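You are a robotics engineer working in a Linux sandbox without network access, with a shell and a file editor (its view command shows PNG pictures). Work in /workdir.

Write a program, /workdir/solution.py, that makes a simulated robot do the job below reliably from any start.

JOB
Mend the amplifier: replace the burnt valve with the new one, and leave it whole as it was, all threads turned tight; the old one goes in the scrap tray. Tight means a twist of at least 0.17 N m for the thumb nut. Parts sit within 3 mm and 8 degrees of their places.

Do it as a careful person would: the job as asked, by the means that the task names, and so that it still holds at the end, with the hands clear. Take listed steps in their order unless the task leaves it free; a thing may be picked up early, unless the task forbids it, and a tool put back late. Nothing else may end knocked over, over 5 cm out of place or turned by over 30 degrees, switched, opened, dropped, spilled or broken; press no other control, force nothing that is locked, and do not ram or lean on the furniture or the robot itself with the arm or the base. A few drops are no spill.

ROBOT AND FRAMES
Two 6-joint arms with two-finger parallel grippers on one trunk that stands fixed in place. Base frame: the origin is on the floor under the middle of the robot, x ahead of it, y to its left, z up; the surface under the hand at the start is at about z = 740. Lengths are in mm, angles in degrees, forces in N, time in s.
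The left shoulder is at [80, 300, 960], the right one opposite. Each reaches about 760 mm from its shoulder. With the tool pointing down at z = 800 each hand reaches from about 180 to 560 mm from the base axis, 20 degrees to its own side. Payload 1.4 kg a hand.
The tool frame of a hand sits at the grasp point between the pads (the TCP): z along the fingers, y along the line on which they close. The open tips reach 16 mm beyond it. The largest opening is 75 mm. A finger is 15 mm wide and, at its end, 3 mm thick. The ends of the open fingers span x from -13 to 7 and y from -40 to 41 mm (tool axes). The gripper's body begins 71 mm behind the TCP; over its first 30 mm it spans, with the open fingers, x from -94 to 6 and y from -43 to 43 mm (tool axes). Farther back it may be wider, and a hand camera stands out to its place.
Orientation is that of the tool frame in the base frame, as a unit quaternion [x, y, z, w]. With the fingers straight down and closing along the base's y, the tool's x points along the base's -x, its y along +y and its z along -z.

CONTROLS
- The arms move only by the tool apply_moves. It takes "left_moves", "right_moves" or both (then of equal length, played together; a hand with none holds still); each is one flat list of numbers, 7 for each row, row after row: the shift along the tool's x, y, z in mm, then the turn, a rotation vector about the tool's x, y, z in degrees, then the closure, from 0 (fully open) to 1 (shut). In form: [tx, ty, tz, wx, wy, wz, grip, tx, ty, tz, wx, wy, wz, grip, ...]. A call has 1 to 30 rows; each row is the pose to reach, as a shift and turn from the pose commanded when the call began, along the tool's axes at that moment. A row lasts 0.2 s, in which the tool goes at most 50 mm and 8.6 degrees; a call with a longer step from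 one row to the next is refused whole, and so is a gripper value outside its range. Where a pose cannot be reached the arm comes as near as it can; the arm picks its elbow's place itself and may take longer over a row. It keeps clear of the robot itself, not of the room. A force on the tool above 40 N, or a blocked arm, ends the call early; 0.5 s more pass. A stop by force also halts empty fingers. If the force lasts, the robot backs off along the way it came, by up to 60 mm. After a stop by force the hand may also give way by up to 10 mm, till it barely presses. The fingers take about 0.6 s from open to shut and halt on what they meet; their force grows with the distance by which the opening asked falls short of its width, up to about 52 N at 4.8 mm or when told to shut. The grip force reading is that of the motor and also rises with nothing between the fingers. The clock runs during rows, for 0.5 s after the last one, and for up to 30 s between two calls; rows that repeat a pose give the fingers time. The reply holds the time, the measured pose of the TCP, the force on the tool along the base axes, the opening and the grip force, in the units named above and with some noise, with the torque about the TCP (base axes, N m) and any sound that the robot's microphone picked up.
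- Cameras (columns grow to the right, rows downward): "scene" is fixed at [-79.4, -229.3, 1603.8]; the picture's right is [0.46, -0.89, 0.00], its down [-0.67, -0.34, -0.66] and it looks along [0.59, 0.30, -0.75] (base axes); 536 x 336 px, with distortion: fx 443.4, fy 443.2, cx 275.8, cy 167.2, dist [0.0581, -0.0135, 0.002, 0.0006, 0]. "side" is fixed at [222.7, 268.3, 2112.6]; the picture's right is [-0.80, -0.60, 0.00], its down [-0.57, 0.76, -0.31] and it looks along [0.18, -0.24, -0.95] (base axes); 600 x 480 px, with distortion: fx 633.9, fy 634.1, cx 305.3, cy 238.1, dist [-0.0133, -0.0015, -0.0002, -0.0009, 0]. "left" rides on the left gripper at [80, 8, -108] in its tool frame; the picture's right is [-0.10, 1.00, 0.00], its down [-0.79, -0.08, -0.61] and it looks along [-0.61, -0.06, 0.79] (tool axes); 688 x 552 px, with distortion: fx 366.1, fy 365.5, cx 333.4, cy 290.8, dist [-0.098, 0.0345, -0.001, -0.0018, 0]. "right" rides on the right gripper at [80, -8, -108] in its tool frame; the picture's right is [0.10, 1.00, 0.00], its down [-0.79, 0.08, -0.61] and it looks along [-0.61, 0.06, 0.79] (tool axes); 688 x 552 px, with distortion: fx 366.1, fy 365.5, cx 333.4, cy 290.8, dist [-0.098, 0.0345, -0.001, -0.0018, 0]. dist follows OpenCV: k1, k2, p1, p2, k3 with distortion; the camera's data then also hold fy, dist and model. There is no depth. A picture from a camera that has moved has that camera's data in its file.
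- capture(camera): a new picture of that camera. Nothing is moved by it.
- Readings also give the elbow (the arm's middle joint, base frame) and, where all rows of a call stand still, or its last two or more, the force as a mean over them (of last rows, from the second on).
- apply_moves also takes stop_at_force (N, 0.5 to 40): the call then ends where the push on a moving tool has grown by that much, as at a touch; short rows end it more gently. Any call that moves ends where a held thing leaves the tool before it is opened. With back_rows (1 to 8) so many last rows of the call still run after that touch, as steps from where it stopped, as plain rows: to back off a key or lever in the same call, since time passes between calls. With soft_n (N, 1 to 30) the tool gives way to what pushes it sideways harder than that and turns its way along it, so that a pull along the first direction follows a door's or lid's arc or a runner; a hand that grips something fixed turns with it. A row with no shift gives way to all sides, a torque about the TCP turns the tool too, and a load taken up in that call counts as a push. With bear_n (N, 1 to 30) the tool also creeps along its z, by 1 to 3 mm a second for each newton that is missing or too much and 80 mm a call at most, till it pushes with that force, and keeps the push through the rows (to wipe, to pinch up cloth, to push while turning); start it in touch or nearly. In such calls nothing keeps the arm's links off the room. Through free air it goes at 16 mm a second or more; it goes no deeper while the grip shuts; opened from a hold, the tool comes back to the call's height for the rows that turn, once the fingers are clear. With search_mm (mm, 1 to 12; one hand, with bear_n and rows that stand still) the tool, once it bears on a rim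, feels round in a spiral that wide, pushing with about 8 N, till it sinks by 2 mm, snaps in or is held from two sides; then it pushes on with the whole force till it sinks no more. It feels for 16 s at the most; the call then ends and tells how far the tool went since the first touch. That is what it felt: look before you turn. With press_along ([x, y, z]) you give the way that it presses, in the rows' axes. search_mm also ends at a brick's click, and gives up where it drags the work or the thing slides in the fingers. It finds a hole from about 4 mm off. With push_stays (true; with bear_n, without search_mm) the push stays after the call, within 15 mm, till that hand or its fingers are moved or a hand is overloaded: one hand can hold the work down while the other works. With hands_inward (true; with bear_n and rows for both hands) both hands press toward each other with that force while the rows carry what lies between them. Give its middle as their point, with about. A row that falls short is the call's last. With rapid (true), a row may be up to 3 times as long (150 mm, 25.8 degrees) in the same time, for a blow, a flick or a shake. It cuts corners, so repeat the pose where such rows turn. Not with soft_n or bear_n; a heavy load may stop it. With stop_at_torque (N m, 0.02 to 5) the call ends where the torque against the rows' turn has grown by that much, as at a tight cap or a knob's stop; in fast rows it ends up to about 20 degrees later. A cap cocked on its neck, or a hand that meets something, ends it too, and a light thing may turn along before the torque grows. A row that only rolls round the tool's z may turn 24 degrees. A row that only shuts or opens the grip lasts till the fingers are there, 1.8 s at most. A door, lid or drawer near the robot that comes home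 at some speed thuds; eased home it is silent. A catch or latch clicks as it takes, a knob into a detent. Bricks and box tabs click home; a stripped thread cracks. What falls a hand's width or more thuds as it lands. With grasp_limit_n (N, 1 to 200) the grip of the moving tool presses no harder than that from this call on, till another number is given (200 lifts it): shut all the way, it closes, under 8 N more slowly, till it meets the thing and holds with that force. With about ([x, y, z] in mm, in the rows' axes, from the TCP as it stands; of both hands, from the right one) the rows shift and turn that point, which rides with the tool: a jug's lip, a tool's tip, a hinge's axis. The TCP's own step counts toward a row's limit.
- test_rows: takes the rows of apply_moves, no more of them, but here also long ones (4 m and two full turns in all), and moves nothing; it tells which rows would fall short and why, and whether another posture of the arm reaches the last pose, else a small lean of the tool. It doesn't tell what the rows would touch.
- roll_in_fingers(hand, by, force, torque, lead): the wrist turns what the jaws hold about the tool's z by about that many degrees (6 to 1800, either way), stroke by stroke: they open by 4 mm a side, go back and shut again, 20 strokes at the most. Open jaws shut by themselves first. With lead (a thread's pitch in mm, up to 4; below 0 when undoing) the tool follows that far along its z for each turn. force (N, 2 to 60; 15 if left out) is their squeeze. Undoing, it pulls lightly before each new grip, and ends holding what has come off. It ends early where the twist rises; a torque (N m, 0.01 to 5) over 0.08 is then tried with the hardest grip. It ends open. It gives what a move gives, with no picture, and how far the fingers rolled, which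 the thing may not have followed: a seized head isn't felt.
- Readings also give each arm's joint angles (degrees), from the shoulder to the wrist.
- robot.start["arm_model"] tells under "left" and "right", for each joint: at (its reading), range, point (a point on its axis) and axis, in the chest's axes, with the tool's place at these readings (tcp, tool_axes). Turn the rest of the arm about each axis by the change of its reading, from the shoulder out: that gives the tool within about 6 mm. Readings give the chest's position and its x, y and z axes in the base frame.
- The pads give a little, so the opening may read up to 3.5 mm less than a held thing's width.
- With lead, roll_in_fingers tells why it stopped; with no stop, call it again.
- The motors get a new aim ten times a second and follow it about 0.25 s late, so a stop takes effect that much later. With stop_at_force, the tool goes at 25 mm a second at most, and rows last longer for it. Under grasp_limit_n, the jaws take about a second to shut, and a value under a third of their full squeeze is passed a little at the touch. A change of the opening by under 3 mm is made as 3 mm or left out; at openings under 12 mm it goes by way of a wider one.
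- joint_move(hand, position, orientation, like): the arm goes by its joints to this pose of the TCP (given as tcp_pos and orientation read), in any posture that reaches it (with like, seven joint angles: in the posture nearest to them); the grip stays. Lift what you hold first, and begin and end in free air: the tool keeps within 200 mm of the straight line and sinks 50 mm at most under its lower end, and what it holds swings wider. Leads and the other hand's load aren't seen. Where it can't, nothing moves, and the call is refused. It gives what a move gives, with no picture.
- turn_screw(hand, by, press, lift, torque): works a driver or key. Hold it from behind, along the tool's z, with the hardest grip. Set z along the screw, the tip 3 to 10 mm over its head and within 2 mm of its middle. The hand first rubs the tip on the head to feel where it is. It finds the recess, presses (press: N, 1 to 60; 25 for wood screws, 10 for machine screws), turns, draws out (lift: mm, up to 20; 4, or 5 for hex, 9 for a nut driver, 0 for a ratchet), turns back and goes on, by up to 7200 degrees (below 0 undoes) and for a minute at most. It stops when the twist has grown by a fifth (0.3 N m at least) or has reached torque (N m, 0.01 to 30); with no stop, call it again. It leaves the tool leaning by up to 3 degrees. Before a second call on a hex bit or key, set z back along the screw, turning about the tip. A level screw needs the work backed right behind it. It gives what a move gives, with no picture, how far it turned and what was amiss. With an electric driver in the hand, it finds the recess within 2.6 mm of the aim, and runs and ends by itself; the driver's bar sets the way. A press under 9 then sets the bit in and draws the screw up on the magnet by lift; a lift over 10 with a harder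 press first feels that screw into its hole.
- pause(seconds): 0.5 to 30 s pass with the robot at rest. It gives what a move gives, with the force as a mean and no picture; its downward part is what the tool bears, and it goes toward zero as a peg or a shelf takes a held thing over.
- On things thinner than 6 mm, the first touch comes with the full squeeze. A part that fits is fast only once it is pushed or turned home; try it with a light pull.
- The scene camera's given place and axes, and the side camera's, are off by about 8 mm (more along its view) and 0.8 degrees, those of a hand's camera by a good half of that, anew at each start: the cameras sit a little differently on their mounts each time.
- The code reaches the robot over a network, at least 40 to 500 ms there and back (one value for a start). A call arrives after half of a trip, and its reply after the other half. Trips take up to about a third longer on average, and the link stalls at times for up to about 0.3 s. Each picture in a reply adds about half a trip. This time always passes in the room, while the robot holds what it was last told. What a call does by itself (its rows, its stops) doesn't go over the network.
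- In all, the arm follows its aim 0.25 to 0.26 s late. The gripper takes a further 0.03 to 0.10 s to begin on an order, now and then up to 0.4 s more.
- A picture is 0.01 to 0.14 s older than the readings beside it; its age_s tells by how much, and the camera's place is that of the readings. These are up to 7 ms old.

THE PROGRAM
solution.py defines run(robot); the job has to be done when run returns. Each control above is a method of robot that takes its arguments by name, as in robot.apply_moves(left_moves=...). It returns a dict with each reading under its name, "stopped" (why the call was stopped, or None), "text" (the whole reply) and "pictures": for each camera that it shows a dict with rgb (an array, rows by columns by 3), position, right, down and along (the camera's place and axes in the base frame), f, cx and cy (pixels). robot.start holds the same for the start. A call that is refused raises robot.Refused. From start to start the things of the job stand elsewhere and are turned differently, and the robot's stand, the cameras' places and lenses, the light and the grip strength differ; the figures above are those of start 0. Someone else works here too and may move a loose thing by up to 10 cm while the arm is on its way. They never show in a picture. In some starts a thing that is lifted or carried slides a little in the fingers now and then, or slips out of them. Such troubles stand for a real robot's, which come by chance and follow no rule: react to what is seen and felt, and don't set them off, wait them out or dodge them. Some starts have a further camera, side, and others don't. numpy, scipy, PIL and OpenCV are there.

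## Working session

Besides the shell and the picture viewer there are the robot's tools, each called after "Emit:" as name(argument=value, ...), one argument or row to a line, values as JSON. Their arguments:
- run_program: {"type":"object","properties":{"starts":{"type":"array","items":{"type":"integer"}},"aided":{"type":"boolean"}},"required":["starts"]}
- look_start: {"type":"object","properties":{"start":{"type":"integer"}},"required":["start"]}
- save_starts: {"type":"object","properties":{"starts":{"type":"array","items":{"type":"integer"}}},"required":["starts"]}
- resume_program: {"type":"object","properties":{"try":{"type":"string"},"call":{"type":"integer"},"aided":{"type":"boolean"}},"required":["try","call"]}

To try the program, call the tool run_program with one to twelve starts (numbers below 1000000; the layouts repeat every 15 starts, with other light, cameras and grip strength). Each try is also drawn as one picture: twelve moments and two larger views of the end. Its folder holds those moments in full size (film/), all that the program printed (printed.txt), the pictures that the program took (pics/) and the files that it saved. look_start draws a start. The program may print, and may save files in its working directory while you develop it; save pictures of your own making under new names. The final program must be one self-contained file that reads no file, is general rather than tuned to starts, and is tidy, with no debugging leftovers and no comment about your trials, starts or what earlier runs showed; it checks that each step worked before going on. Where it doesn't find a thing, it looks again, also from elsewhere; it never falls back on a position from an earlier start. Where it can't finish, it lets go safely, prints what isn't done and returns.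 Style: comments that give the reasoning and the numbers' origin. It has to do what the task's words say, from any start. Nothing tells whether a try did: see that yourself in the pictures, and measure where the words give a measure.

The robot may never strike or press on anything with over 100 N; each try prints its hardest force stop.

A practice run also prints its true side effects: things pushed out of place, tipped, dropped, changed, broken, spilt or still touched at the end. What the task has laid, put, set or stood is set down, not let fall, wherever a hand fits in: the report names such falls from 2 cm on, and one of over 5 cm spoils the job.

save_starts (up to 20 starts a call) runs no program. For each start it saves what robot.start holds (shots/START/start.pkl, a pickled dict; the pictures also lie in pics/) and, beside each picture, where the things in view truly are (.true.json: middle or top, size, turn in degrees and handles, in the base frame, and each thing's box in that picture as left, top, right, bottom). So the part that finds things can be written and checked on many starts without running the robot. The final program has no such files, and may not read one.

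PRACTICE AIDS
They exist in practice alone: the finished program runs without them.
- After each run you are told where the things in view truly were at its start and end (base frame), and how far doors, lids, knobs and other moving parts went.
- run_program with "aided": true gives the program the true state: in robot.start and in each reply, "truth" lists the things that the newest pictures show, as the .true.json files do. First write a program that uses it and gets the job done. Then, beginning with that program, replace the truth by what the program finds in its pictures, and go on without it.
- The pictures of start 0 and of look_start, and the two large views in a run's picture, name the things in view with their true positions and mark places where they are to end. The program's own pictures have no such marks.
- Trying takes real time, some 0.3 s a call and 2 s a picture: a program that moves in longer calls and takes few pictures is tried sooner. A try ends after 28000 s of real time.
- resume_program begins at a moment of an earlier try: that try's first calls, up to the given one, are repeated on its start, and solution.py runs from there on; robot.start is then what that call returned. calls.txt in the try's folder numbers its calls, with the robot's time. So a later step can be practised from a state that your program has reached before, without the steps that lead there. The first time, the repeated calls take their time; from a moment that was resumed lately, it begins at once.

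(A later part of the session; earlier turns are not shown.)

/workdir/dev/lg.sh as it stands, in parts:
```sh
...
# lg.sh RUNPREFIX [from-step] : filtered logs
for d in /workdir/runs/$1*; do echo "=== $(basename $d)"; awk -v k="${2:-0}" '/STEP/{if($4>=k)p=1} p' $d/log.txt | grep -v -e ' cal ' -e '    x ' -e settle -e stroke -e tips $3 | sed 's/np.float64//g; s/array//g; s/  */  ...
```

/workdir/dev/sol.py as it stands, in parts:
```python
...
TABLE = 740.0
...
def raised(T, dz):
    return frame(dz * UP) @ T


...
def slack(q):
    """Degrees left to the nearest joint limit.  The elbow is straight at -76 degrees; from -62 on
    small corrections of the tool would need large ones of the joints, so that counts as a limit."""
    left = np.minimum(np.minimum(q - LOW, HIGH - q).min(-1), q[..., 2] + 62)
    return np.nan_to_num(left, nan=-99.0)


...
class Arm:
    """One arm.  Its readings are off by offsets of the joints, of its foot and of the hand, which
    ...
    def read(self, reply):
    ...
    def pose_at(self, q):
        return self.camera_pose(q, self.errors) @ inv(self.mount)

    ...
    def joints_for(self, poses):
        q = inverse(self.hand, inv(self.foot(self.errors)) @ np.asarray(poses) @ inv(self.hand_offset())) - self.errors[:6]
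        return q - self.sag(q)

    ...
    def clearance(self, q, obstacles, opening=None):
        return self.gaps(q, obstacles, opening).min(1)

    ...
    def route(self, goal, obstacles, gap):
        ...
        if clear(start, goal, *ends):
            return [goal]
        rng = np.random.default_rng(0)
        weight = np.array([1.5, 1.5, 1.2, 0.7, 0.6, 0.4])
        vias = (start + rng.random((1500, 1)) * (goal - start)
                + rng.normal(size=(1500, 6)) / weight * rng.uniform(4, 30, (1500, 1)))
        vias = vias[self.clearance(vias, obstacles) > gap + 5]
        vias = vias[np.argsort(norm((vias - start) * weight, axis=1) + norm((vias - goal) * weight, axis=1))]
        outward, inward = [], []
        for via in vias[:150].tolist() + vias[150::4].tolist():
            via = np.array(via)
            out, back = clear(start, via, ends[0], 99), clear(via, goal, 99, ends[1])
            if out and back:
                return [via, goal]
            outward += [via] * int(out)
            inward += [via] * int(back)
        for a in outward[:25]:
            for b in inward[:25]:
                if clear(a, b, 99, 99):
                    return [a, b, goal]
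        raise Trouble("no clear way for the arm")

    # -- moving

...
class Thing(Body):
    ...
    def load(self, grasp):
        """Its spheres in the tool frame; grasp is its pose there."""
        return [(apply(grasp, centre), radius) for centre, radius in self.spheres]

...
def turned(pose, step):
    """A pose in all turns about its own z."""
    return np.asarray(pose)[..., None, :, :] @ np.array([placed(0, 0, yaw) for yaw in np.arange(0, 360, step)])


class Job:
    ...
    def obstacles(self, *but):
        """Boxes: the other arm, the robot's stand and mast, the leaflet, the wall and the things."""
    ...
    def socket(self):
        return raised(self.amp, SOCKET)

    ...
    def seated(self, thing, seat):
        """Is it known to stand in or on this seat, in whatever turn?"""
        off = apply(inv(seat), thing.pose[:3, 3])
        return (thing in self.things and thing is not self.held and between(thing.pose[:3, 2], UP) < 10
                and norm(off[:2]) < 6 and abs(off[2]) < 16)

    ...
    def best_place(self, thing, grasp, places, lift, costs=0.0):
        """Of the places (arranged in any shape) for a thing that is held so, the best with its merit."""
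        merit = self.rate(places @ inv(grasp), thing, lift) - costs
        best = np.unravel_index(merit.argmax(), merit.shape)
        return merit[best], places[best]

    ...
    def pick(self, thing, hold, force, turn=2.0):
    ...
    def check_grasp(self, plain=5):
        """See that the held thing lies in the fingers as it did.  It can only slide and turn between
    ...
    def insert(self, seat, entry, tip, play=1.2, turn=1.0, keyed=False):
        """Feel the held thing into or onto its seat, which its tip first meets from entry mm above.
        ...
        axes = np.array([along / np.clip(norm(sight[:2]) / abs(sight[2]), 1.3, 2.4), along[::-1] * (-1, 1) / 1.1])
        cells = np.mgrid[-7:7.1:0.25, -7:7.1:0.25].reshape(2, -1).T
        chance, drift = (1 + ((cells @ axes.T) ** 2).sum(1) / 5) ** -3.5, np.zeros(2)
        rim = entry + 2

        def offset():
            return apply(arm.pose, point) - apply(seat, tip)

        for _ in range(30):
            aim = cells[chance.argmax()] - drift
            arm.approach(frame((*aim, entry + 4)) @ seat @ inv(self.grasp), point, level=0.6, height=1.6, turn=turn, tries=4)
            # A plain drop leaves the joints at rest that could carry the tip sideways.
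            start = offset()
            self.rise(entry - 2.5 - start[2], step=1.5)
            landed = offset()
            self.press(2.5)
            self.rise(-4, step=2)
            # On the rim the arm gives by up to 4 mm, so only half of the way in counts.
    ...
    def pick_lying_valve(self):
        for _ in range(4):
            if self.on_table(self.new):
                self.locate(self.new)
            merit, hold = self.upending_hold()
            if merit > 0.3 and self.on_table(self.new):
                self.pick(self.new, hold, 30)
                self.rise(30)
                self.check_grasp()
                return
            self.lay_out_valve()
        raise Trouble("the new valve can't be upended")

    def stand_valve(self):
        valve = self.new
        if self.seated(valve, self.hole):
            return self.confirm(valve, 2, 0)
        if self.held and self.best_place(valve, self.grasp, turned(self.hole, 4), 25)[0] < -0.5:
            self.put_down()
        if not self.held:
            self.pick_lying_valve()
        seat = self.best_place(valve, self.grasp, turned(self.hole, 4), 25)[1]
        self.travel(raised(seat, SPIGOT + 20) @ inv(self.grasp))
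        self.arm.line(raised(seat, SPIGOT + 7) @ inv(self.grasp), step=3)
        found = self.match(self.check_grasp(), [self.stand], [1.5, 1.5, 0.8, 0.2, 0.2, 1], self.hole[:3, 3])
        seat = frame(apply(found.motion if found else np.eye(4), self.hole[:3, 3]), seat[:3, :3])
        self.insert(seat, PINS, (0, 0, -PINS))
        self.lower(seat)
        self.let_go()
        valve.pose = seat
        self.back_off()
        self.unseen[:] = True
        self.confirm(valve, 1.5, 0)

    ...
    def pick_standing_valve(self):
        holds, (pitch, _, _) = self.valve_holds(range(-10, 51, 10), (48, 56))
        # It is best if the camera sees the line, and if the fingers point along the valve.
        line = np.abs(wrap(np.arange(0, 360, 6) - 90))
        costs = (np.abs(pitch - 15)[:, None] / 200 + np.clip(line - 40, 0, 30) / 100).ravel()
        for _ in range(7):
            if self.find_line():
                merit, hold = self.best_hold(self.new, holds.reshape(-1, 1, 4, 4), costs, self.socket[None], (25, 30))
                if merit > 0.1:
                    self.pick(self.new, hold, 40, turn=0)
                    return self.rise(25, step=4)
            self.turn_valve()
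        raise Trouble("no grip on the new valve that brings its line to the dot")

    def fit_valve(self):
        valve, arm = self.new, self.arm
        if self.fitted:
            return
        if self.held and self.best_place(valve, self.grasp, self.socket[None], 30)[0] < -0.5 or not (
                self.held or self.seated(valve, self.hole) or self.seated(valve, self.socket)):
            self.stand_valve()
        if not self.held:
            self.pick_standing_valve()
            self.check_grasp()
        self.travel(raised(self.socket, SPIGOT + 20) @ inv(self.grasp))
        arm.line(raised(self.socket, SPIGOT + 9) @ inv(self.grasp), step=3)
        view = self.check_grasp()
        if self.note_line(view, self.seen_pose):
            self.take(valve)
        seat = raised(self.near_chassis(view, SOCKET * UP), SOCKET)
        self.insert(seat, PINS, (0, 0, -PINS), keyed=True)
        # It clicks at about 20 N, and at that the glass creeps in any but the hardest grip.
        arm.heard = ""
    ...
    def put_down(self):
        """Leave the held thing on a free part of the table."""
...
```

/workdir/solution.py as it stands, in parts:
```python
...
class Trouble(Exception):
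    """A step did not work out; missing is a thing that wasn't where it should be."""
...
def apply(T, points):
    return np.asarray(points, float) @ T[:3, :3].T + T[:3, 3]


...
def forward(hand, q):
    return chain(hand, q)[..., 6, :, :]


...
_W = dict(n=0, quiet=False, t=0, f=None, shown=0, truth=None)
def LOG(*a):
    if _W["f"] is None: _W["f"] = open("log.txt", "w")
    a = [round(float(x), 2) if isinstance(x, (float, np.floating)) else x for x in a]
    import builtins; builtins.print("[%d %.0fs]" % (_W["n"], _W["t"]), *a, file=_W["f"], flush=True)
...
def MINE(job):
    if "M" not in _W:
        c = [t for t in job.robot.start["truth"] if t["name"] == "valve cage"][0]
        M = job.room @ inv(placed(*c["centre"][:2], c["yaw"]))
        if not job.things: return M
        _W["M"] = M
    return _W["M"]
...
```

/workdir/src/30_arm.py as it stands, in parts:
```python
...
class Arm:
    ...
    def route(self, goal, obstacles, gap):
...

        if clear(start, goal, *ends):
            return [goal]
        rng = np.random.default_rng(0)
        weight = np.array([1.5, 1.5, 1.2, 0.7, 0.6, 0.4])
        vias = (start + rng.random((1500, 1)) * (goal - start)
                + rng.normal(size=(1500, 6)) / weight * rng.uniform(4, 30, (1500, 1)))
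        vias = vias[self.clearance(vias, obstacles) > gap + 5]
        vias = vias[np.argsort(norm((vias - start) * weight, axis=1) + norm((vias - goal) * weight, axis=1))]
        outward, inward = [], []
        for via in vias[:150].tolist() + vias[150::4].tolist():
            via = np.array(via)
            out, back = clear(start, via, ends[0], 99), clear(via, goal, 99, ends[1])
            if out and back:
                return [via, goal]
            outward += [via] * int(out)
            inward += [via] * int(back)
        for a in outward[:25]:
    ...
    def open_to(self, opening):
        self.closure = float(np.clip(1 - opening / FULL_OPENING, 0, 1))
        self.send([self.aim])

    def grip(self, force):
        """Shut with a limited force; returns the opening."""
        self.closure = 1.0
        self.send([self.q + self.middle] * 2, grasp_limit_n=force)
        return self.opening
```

```bash
cd /workdir && cat > dev/pk.py <<'E'
import re,glob,sys,numpy as np
np.set_printoptions(precision=1,suppress=True,linewidth=200)
num=lambda s:[np.array(x.replace(',',' ').split(),float) for x in re.findall(r'\[([-\d\.\s,e]*)\]',s)]
for d in sorted(sum((glob.glob('/workdir/runs/%s*'%p) for p in sys.argv[1:]),[])):
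    try: L=open(d+'/log.txt').read().split('\n')
    except: continue
    step='';cur=[];out=[];m=None
    for l in L:
        if 'STEP' in l: step=l.split('STEP')[1].split()[0]
        if 'match new valve (' in l: m=num(l)[0]
        if ' peck ' in l:
            v=num(l.split('peck')[1])[:4]
            if not v[0].any() and cur: out.append(cur);cur=[]
            cur.append((step,v,m))
    if cur: out.append(cur)
    print(d.split('/')[-1][:11].ljust(12),' '.join('%s:%d'%(c[0][0],len(c)) for c in out).ljust(34),end='')
    for c in out:
        if c[0][0] in('3','8') and c[-1][1][3][2]<5:
            m=c[0][2];ax=m[3:5]/np.linalg.norm(m[3:5]);
            cen=m[:2]+np.cross(np.radians(m[3:]),[0,0,-22])[:2]
            print('| %s'%c[0][0],'cen',cen,'rot',m[3:5],'in',(c[-1][1][2][:2]+c[-1][1][3][:2])/2,end='')
    print()
E
python3 dev/pk.py 030 031 032 036 038
```

```text
030_start0   3:3                               | 3 cen [-1.5  1.5] rot [0.1 0.3] in [ 0.1 -0.7]
030_start12  3:1 8:2 9:1 10:1 11:3             | 3 cen [-2.3  0.9] rot [0.3 0.9] in [-0.2 -0. ]| 8 cen [0.6 0.6] rot [0.1 0.3] in [-1.3 -1.5]
030_start2                                     
030_start4   3:4                               | 3 cen [0.2 0.1] rot [0.2 0.6] in [ 0.5 -0.5]
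030_start5   3:5 8:1 9:1 10:1                  | 3 cen [0.  1.1] rot [0.8 0.4] in [ 0.3 -1.7]| 8 cen [0.2 0.1] rot [ 0.6 -0.9] in [-0.1 -0.1]
030_start9   3:1                               | 3 cen [-4.   1.9] rot [-0.   1.6] in [-0.3 -0.3]
031_start0   3:1                               | 3 cen [-4.   2.2] rot [1.7 2.3] in [-0.3  0.6]
031_start1   3:3                               | 3 cen [-1.5  0.8] rot [1.6 2.3] in [ 0.8 -1.2]
031_start10                                    
031_start11  3:1 3:3 3:3 3:9 3:9               | 3 cen [-4.2  2.3] rot [0.9 1.9] in [ 0.9 -1.4]
031_start2                                     
031_start3   3:1                               | 3 cen [-0.1  0.3] rot [0.4 0.3] in [-0.9 -0.2]
031_start4                                     
031_start5                                     
031_start6   3:1 8:3 9:1 10:1 11:2             | 3 cen [-0.9  0.6] rot [ 0.  -0.1] in [-1.3 -1.3]| 8 cen [-0.1  0.5] rot [-1.3 -0.9] in [2. 1.]
031_start7                                     
031_start8   3:1                               | 3 cen [-0.3 -0.5] rot [-0.6  0.2] in [-0.6  0.5]
031_start9                                     
032_start0   3:6                               | 3 cen [ 0.8 -0.9] rot [-0.3 -0.5] in [ 1.4 -1.5]
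032_start1   3:3                               | 3 cen [-1.3  1. ] rot [1.5 1.6] in [-1.3 -0.8]
032_start11  3:4                               | 3 cen [-3.4  2.3] rot [1.2 1.1] in [ 1.2 -0.7]
032_start3   3:1                               | 3 cen [-0.2  0.6] rot [0.3 0.1] in [-0.3 -0.3]
032_start7   3:2                               | 3 cen [-0.6  0.6] rot [-0.3 -0.8] in [ 0.1 -1.3]
032_start8   3:1 8:1 9:1 10:1 11:1             | 3 cen [ 1.9 -1.2] rot [1.  0.8] in [-0.2 -0.6]| 8 cen [-0.8  1.5] rot [1.2 0.5] in [1.3 0.2]
036_start15  3:1 8:1 9:1 10:1 11:1             | 3 cen [-3.   1.7] rot [1.4 2. ] in [-0.3  0.3]| 8 cen [-0.9  0.4] rot [-1.  -1.3] in [ 0.8 -0.3]
036_start16  3:1 8:2 9:1 10:1 11:1             | 3 cen [-3.1  1.7] rot [0.8 1.7] in [-0.4  0.1]| 8 cen [-0.7 -0.1] rot [-0.6 -1.9] in [-1.3 -1.1]
036_start18  3:1 8:8 9:1 10:1 11:1             | 3 cen [-0.8  1. ] rot [0.1 0.1] in [-0.2 -0.3]| 8 cen [-2.  -1.4] rot [ 1.2 -1.8] in [-3.5 -0.4]
036_start19  3:1                               | 3 cen [-0.6  0.1] rot [-0.3  0.2] in [0.6 0.1]
036_start22  3:5                               | 3 cen [-1.   0.8] rot [1.8 1.2] in [ 0.5 -0.9]
036_start26  3:1 8:30 8:30 8:3 9:2             | 3 cen [-2.5  1.1] rot [0.1 0.6] in [0.6 1.9]| 8 cen [-0.1  0.1] rot [ 0.4 -0.6] in [ 2.  -0.5]
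038_start13  3:9 8:6 11:1 12:1 13:1            | 3 cen [-2.3  2.1] rot [1.3 2. ] in [ 1. -1.]| 8 cen [-0.2  1.5] rot [-1.8 -0.6] in [-0.   2.1]
038_start14  3:2 8:3 11:1 12:1 13:6            | 3 cen [-0.9  0.6] rot [0.2 0.3] in [-0.7 -0.5]| 8 cen [-0.3 -0.3] rot [-0.  -2.1] in [-1.3  0.7]
038_start19  3:1 8:2 11:1 12:1 13:1            | 3 cen [ 1.4 -1.4] rot [-0.3  0. ] in [-0.6 -0.5]| 8 cen [0. 0.] rot [ 0.4 -1.9] in [-1.8  0.2]
038_start22  3:4 8:2 11:1 12:1 13:1            | 3 cen [-1.4  0.9] rot [1.6 1.5] in [ 1.2 -1.1]| 8 cen [-0.3 -0.4] rot [ 3.  -0.1] in [-0.6 -1.9]
038_start26  3:1 8:3 11:1 11:1 12:1 13:1       | 3 cen [-2.2  1.5] rot [0.7 0.2] in [0.2 0.4]| 8 cen [-1.2 -0.2] rot [-0.2 -2.1] in [-2.   0.5]
038_start27  3:30 3:6 3:1 8:9 11:1 12:1 13:1   | 3 cen [0.3 0.3] rot [1.6 2. ] in [ 0.2 -0.2]| 8 cen [-0.4 -0.5] rot [ 1.3 -1.7] in [-1.6 -1.9]
```

```bash
cd /workdir && cat dev/st.py; ls runs/038_start27/ | grep state_c3[01]; cat > dev/t.py <<'E'
from st import *
import sol,time
from sol import *
job=load('038_start27','c310')
arm=job.arm
print(arm.q, arm.clearance(arm.q,job.obstacles()), job.held.name)
orig=Arm.route
def route(self,goal,obs,gap):
    print('goal',goal,self.clearance(np.array([self.q,goal]),obs))
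    t=time.time()
    try: r=orig(self,goal,obs,gap);print(r)
    except Trouble as x: print(x)
    print(time.time()-t)
    import pickle; pickle.dump(goal,open('/tmp/goal.pkl','wb'))
    raise SystemExit
Arm.route=route
job.put_down()
E
cd dev && python3 t.py 2>&1 | tail
```

```text
"""load(RUN,K) -> job restored from a checkpoint (offline)"""
import sys,pickle,os
sys.path.insert(0,'/workdir/dev')
os.makedirs('/workdir/off',exist_ok=True); os.chdir('/workdir/off')
import sol
from sol import *
def load(run,k):
    r=sol._Robot(None,run); job=Job(r)
    st=pickle.load(open('/workdir/runs/%s/state_%s.pkl'%(run,k),'rb')); sol._thaw(job,st); sol._W['job']=job
    sol._W['truth']=r.old['log'][st['n']-1]['r'].get('truth')
    sol.LOG=lambda *a: print(*a)
    return job
state_c301.pkl
state_c305.pkl
state_c310.pkl
state_c316.pkl
[ 21.51  13.72  42.11  13.9  -30.78  54.89] [9.16] new valve
goal [-36.62   9.97  55.04  -1.64 -24.54  39.09] [9.16 9.94]
no clear way for the arm
4.461986541748047
```

```bash
cd /workdir/dev && cat > t.py <<'E'
from st import *
import sol,time
from sol import *
job=load('038_start27','c310')
arm=job.arm
goal=pickle.load(open('/tmp/goal.pkl','rb'))
obs=job.obstacles() + [(job.room, (-900, 900, -900, 900, 0, TABLE + 20))]
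for name,q in (('start',arm.q),('goal',goal)):
    for dz in (0,10,20,40,80,120,160):
        qq=arm.joints_for(raised(arm.pose_at(q),dz))
        print(name,dz,qq.round(),np.array([arm.clearance(qq,[o])[0] for o in obs]).round().astype(int))
E
python3 t.py 2>&1 | tail -14 | cut -c1-250
```

```text
start 0 [ 22.  14.  42.  14. -31.  55.] [52 52 52 52 52  9 41 45 52 52 43 52 52 52 30 36 52 52 52 52 22 52 52 52 52 52 52 52 52 25 34 32 52 52 52 52 32]
start 10 [ 22.  12.  41.  16. -31.  55.] [62 62 62 62 62 16 44 45 62 62 43 62 62 62 30 39 62 62 60 62 22 62 62 62 62 62 62 62 62 29 39 42 62 62 62 62 42]
start 20 [ 22.  11.  40.  19. -31.  55.] [65 65 65 65 65 24 49 45 65 65 43 65 65 65 30 43 65 65 60 65 22 65 65 65 65 65 65 65 65 34 45 52 65 65 65 65 52]
start 40 [ 21.   8.  38.  24. -31.  55.] [65 65 65 65 65 42 62 45 65 65 43 65 65 65 30 47 65 65 60 65 22 65 65 65 65 65 65 65 65 46 45 65 65 65 65 65 65]
start 80 [ 21.   4.  32.  34. -31.  55.] [65 65 65 65 65 65 65 52 65 65 54 65 65 65 30 32 65 65 65 65 22 65 65 65 65 65 65 65 65 23 28 65 65 65 65 65 65]
start 120 [ 21.   1.  26.  43. -31.  55.] [65 65 65 65 65 65 65 65 65 65 65 65 65 65 45 37 65 65 65 65 37 65 65 65 65 65 65 65 65 29 38 65 65 65 65 65 65]
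start 160 [ 21.  -0.  18.  52. -31.  55.] [65 65 65 65 65 65 65 65 65 65 65 65 65 65 65 63 65 65 65 65 65 65 65 65 65 65 65 65 65 58 65 65 65 65 65 65 65]
goal 0 [-37.  10.  55.  -2. -25.  39.] [30 30 30 30 30 30 30 30 30 30 30 30 30 30 30 30 30 30 30 30 30 30 30 30 30 30 30 30 30 30 30 30 30 30 30 30 10]
goal 10 [-37.   8.  54.   1. -25.  39.] [40 40 40 40 40 40 40 40 40 40 40 40 40 40 40 40 40 40 40 40 40 40 40 40 40 40 40 40 40 40 40 40 40 40 40 40 20]
goal 20 [-37.   6.  53.   4. -25.  39.] [50 50 50 50 50 50 50 50 50 50 50 50 50 50 50 50 50 50 50 50 50 50 50 50 50 50 50 50 50 50 50 50 50 50 50 50 30]
goal 40 [-37.   2.  51.  10. -25.  39.] [65 65 65 65 65 65 65 65 65 65 65 65 65 65 65 65 65 65 65 65 65 65 65 65 65 65 65 65 65 65 65 65 65 65 65 65 50]
goal 80 [-37.  -4.  46.  21. -25.  39.] [65 65 65 65 65 65 65 65 65 65 65 65 65 65 65 65 65 65 65 65 65 65 65 65 65 65 65 65 65 65 65 65 65 65 65 65 65]
goal 120 [-37.  -8.  40.  31. -25.  39.] [65 65 65 65 65 65 65 65 65 65 65 65 65 65 65 65 65 65 65 65 65 65 65 65 65 65 65 65 65 65 65 65 65 65 65 65 65]
goal 160 [-37. -10.  32.  41. -25.  39.] [65 65 65 65 65 65 65 65 65 65 65 65 65 65 65 65 65 65 65 65 65 65 65 65 65 65 65 65 65 65 65 65 65 65 65 65 65]
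```

```bash
cd /workdir && python3 - <<'E'
import sys;sys.path.insert(0,'/workdir/dev');from ed import *
sub('30_arm.py','''        outward, inward = [], []
        for via in vias[:150].tolist() + vias[150::4].tolist():
            via = np.array(via)
            out, back''','''        # Out of a narrow place, the way is straight up.
        above = self.joints_for([raised(self.pose_at(q), dz) for dz in (60, 120, 180) for q in (start, goal)])
        outward, inward = [], []
        for via in np.vstack([vias[:20], above[slack(above) > 1], vias[20:150], vias[150::4]]):
            out, back''')
sub('30_arm.py','''                    return [a, b, goal]
        raise Trouble''','''                    return [a, b, goal]
        if gap > 10:
            return self.route(goal, obstacles, 0.6 * gap)
        raise Trouble''')
sub('50_job.py','for _ in range(30):\n            aim = cells','for _ in range(14):\n            aim = cells')
sub('55_valves.py','self.pick(self.new, hold, 30)','self.pick(self.new, hold, 50)')
sub('55_valves.py','''        if self.held and self.best_place(valve, self.grasp, turned(self.hole, 4), 25)[0] < -0.5:
            self.put_down()
        if not self.held:
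            self.pick_lying_valve()
''','''        if self.held:    # after a failed try it may sit askew in the fingers
            self.put_down()
        self.pick_lying_valve()
''')
sub('55_valves.py','''        if self.held and self.best_place(valve, self.grasp, self.socket[None], 30)[0] < -0.5 or not (
                self.held or self.seated(valve, self.hole) or self.seated(valve, self.socket)):
            self.stand_valve()
        if not self.held:
            self.pick_standing_valve()
            self.check_grasp()
''','''        if not (self.seated(valve, self.hole) or self.seated(valve, self.socket)):
            self.stand_valve()
        self.pick_standing_valve()
        self.check_grasp()
''')
sub('55_valves.py','self.pick(self.new, hold, 40, turn=0)','self.pick(self.new, hold, 50, turn=0)')
E
cd dev && python3 ../build.py && cat > t.py <<'E'
from st import *
import sol,time
from sol import *
job=load('038_start27','c310')
arm=job.arm
goal=pickle.load(open('/tmp/goal.pkl','rb'))
obs=job.obstacles() + [(job.room, (-900, 900, -900, 900, 0, TABLE + 20))]
t=time.time();print(arm.route(goal,obs,15),time.time()-t)
E
python3 t.py 2>&1 | tail -14 | cut -c1-250; awk '/STEP 8 /{p=1} /STEP 9 /{p=0} p' ../runs/038_start27/log.txt | grep  -e peck -e line -e key -e push -e turn| sed 's/np.float64//g; s/array//g; s/  */ /g' | cut -c1-170
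```

```text
[array([ 21.45,  -0.2 ,  13.34,  56.63, -30.77,  54.83]), array([-36.68, -10.05,  27.81,  45.68, -24.52,  39.03]), array([-36.62,   9.97,  55.04,  -1.64, -24.54,  39.09])] 2.4833364486694336
[558 1190s] line 221 0.02 116 True
[560 1196s] line 44 -0.0 116 False
[562 1200s] line 71 0.01 116 True
[564 1207s] line 155 0.26 116 True
[564 1207s] turn -173.38 -120.0 0.8
[580 1238s] line 20 -0.0 116 False
[580 1238s] turn -53.38 -53.38 0.98
[596 1269s] line 309 0.02 116 True
[598 1274s] line 18 0.41 116 True
[598 1274s] line noted off [ 1. 0.4 -0.4] z 792 tilt 0/0.0 yaw -60/-60
[610 1296s] line 3 1.42 116 True
[610 1296s] line noted off [ 0.8 0.2 -0.1] z 854 tilt 1/0.1 yaw -86/-89
[613 1302s] peck [0. 0.] [-0.12 -0.42 14.26] [-0.09 -0.43 13.37] [-0.54 -0.3 13.06] off [1.9 0.7 0.5] z 845 tilt 1/0.0 yaw -89/-89
[618 1310s] peck [0.74 0.75] [ 0.85 0.19 15.48] [ 0.15 0.39 13.42] [ 0.05 0.39 13.15] off [1.4 0.1 0.5] z 845 tilt 1/0.2 yaw -90/-89
[623 1318s] peck [1.77 0.17] [ 1.52 0.1 16.2 ] [ 0.26 0.47 13.3 ] [ 0.28 0.46 13.11] off [1.2 1. 0.5] z 845 tilt 1/0.2 yaw -89/-89
[627 1325s] peck [-1.08 -0.94] [-1.26 -0.79 14.63] [-1.11 -0.57 13.45] [-1.39 -0.48 13.17] off [1.7 0.9 0.4] z 845 tilt 1/0.1 yaw -89/-89
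[633 1334s] peck [ 2.09 -0.46] [ 2.05 -0.91 15.64] [ 2.89 -1.15 13.51] [ 2.63 -1.07 13.16] off [1.7 0.6 0.4] z 845 tilt 1/0.2 yaw -89/-89
[640 1345s] peck [1.62 0.97] [ 1.93 0.87 14.02] [ 1.78 0.92 13.28] [ 1.62 0.98 13.03] off [1.7 0.6 0.6] z 845 tilt 1/0.3 yaw -90/-89
[644 1352s] peck [ 0.73 -1.54] [ 0.68 -1.34 14.67] [ 1.18 -1.49 13.29] [ 1.06 -1.46 12.92] off [1.3 1. 0.7] z 845 tilt 1/0.2 yaw -89/-89
[650 1361s] peck [-1.46 1.54] [-1.52 1.17 14.16] [-1.92 1.28 13.43] [-2.1 1.33 13.05] off [1.3 0.2 0.6] z 845 tilt 1/0.3 yaw -89/-89
[655 1369s] peck [-0.72 -2.02] [-0.82 -2.09 15.4 ] [-1.3 -1.95 9.22] [-1.88 -1.83 0.78] off [ 1.1 0.5 -0.2] z 832 tilt 0/0.4 yaw -88/-88
[657 1372s] push 8 [-1.9 -1.79 -0.38 0.26 0.23 0.49] [1.1, -1.0, 14.2] 27.3 off [1.1 0.4 1. ] z 832 tilt 1/0.4 yaw -88/-88
[658 1374s] push 15 [-2.54 -1.53 -1.65 0.32 0.37 0.49] [0.2, -0.3, 20.7] 27.3 off [1.7 0.1 2.3] z 832 tilt 1/0.6 yaw -88/-88
[659 1376s] push 20 [-4.5 -0.74 -4.43 0.46 0.65 0.49] [0.4, 0.2, 24.2] 27.3 off [ 4.5 -0.6 4. ] z 831 tilt 0/0.9 yaw -88/-88
```

```bash
cd /workdir && cat > dev/hi.py <<'E'
import pickle,glob,sys,numpy as np
for d in sorted(glob.glob('/workdir/runs/%s*'%sys.argv[1])):
    L=pickle.load(open(d+'/log.pkl','rb'))['log'];out=[];cur=None
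    for i,e in enumerate(L):
        r=e['r']
        if e['name']!='apply_moves' or 'refused' in r: continue
        h='left' if 'left_moves' in e['kw'] else 'right'
        g=e['kw'][h+'_moves'][-1]
        p=np.array(r[h+'_tcp_pos'])
        if g==1:
            if cur is None: cur=[]
            cur.append(p)
        elif cur is not None:
            c=np.array(cur)
            if np.ptp(c,axis=0).max()>25: out.append('%d:%d/%d'%(i,c[:,2].max(),np.linalg.norm(np.diff(c,axis=0),axis=1).sum()))
            cur=None
    print(d[-11:],*out)
E
python3 dev/hi.py 038
```

```text
038_start13 55:813/381 136:866/532 213:944/313 306:947/308 328:1044/597 354:904/278 474:959/649 498:1045/596 521:948/298 609:950/281
038_start14 66:839/303 138:943/402 246:946/289 269:1042/494 293:1126/691 363:1142/725 377:914/54 408:1037/474 448:945/429 569:939/324
038_start19 57:896/432 71:795/33 98:941/588 173:947/266 239:943/332 262:1048/472 289:1030/498 329:972/397 356:1043/455 383:947/296 494:947/313
038_start22 53:905/341 97:853/362 181:944/358 259:949/322 280:1046/543 305:895/466 346:902/386 360:920/51 387:1048/531 424:951/325 519:952/294
038_start26 54:822/227 77:862/283 158:949/361 232:962/319 258:1061/567 286:1021/491 351:990/465 385:1063/1129 411:1064/567 435:961/356 543:957/323
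038_start27 55:866/248 287:885/938 323:856/470 351:1043/888 428:949/267 505:944/361 526:1048/488 550:1207/936 660:1092/629 675:913/49 705:1045/474 733:948/284 822:951/321
```

```bash
cd /workdir && python3 - <<'E'
import sys;sys.path.insert(0,'/workdir/dev');from ed import *
sub('30_arm.py','''        vias = vias[np.argsort(norm((vias - start) * weight, axis=1) + norm((vias - goal) * weight, axis=1))]
''','''        # A load is kept low, so that it can't fall far.
        heights = bool(self.load) * np.maximum(forward(self.hand, vias)[:, 2, 3], 950)
        vias = vias[np.argsort(norm((vias - start) * weight, axis=1) + norm((vias - goal) * weight, axis=1) + heights / 2)]
''')
E
cat > dev/exp.py <<'E'


# ======== experiment: let things fall on purpose
import os as _os
_E = dict(k=None, left=None, rng=np.random.default_rng(int(_os.path.basename(_os.getcwd()).split("start")[-1])))
_RANGE = {3: (40, 330), 4: (30, 280), 5: (30, 280), 6: (130, 420), 7: (45, 380), 8: (40, 330), 11: (120, 430), 12: (30, 280), 13: (30, 280)}
_STEPS = eval(open("/workdir/dev/exp.txt").read())[int(_os.path.basename(_os.getcwd()).split("start")[-1])]
def _hook(job, k):
    _E["left"] = None
    if k in _STEPS:
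        _E["left"] = _STEPS[k] or _E["rng"].uniform(*_RANGE[k]); LOG("EXP will drop after", _E["left"])
_send = Arm.send
def _dropping_send(self, aims, **options):
    if self.load and _E["left"] is not None and self.closure == 1:
        path = [self.aim]
        for a in aims:
            n = int(norm((forward(self.hand, a) - forward(self.hand, path[-1]))[:3, 3]) / 8) + 1
            path += list(np.linspace(path[-1], a, n + 1)[1:])
        far = np.cumsum(norm(np.diff(forward(self.hand, np.array(path))[:, :3, 3], axis=0), axis=1))
        if far[-1] > _E["left"] and far[-1] > 14:
            i = int(np.searchsorted(far, _E["left"])) + 1; _E["left"] = None
            _send(self, path[1:i + 1:2] + [path[i]])
            load, self.load = self.load, []
            job = _W["job"]; LOG("EXP drops", job.held.name, apply(inv(job.amp), apply(self.pose @ job.grasp, job.held.middle)))
            self.open_to(60); _send(self, [self.aim] * 5); self.grip(30); self.load = load
            self.aim, self.sent, self.sure = self.q, self.q, False
            t = [t for t in _W["truth"] or [] if job.held.name in t["name"] and "centre" in t]
            LOG("EXP fell", [(apply(inv(job.amp), apply(MINE(job), x["centre"])).round(), x.get("tilt")) for x in t])
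            raise Trouble("dropped on purpose")
        if far[-1] > 14: _E["left"] -= far[-1]
    return _send(self, aims, **options)
Arm.send = _dropping_send
E
cat > dev/exp.txt <<'E'
{45:{3:0,4:0,6:0}, 46:{5:0,7:0,11:0}, 47:{4:0,8:0,12:0}, 48:{3:0,7:0,13:0}, 49:{5:0,6:0,8:0}, 51:{7:0,11:0,12:0}}
E
EXP=1 python3 build.py && python3 dev/lint.py && timeout 100 python3 - <<'E'
import os,runpy
os.makedirs('/tmp/x_start45',exist_ok=True);os.chdir('/tmp/x_start45');runpy.run_path('/workdir/solution.py');print('ok')
E
```

```text
unused globals set()
attr? __dict__ 929
attr? append 1585
unused attrs {'residuals'}
unused local not_wood {'light'}
long lines [989, 991, 1195, 1747, 2139, 2234, 2403]
ok
```

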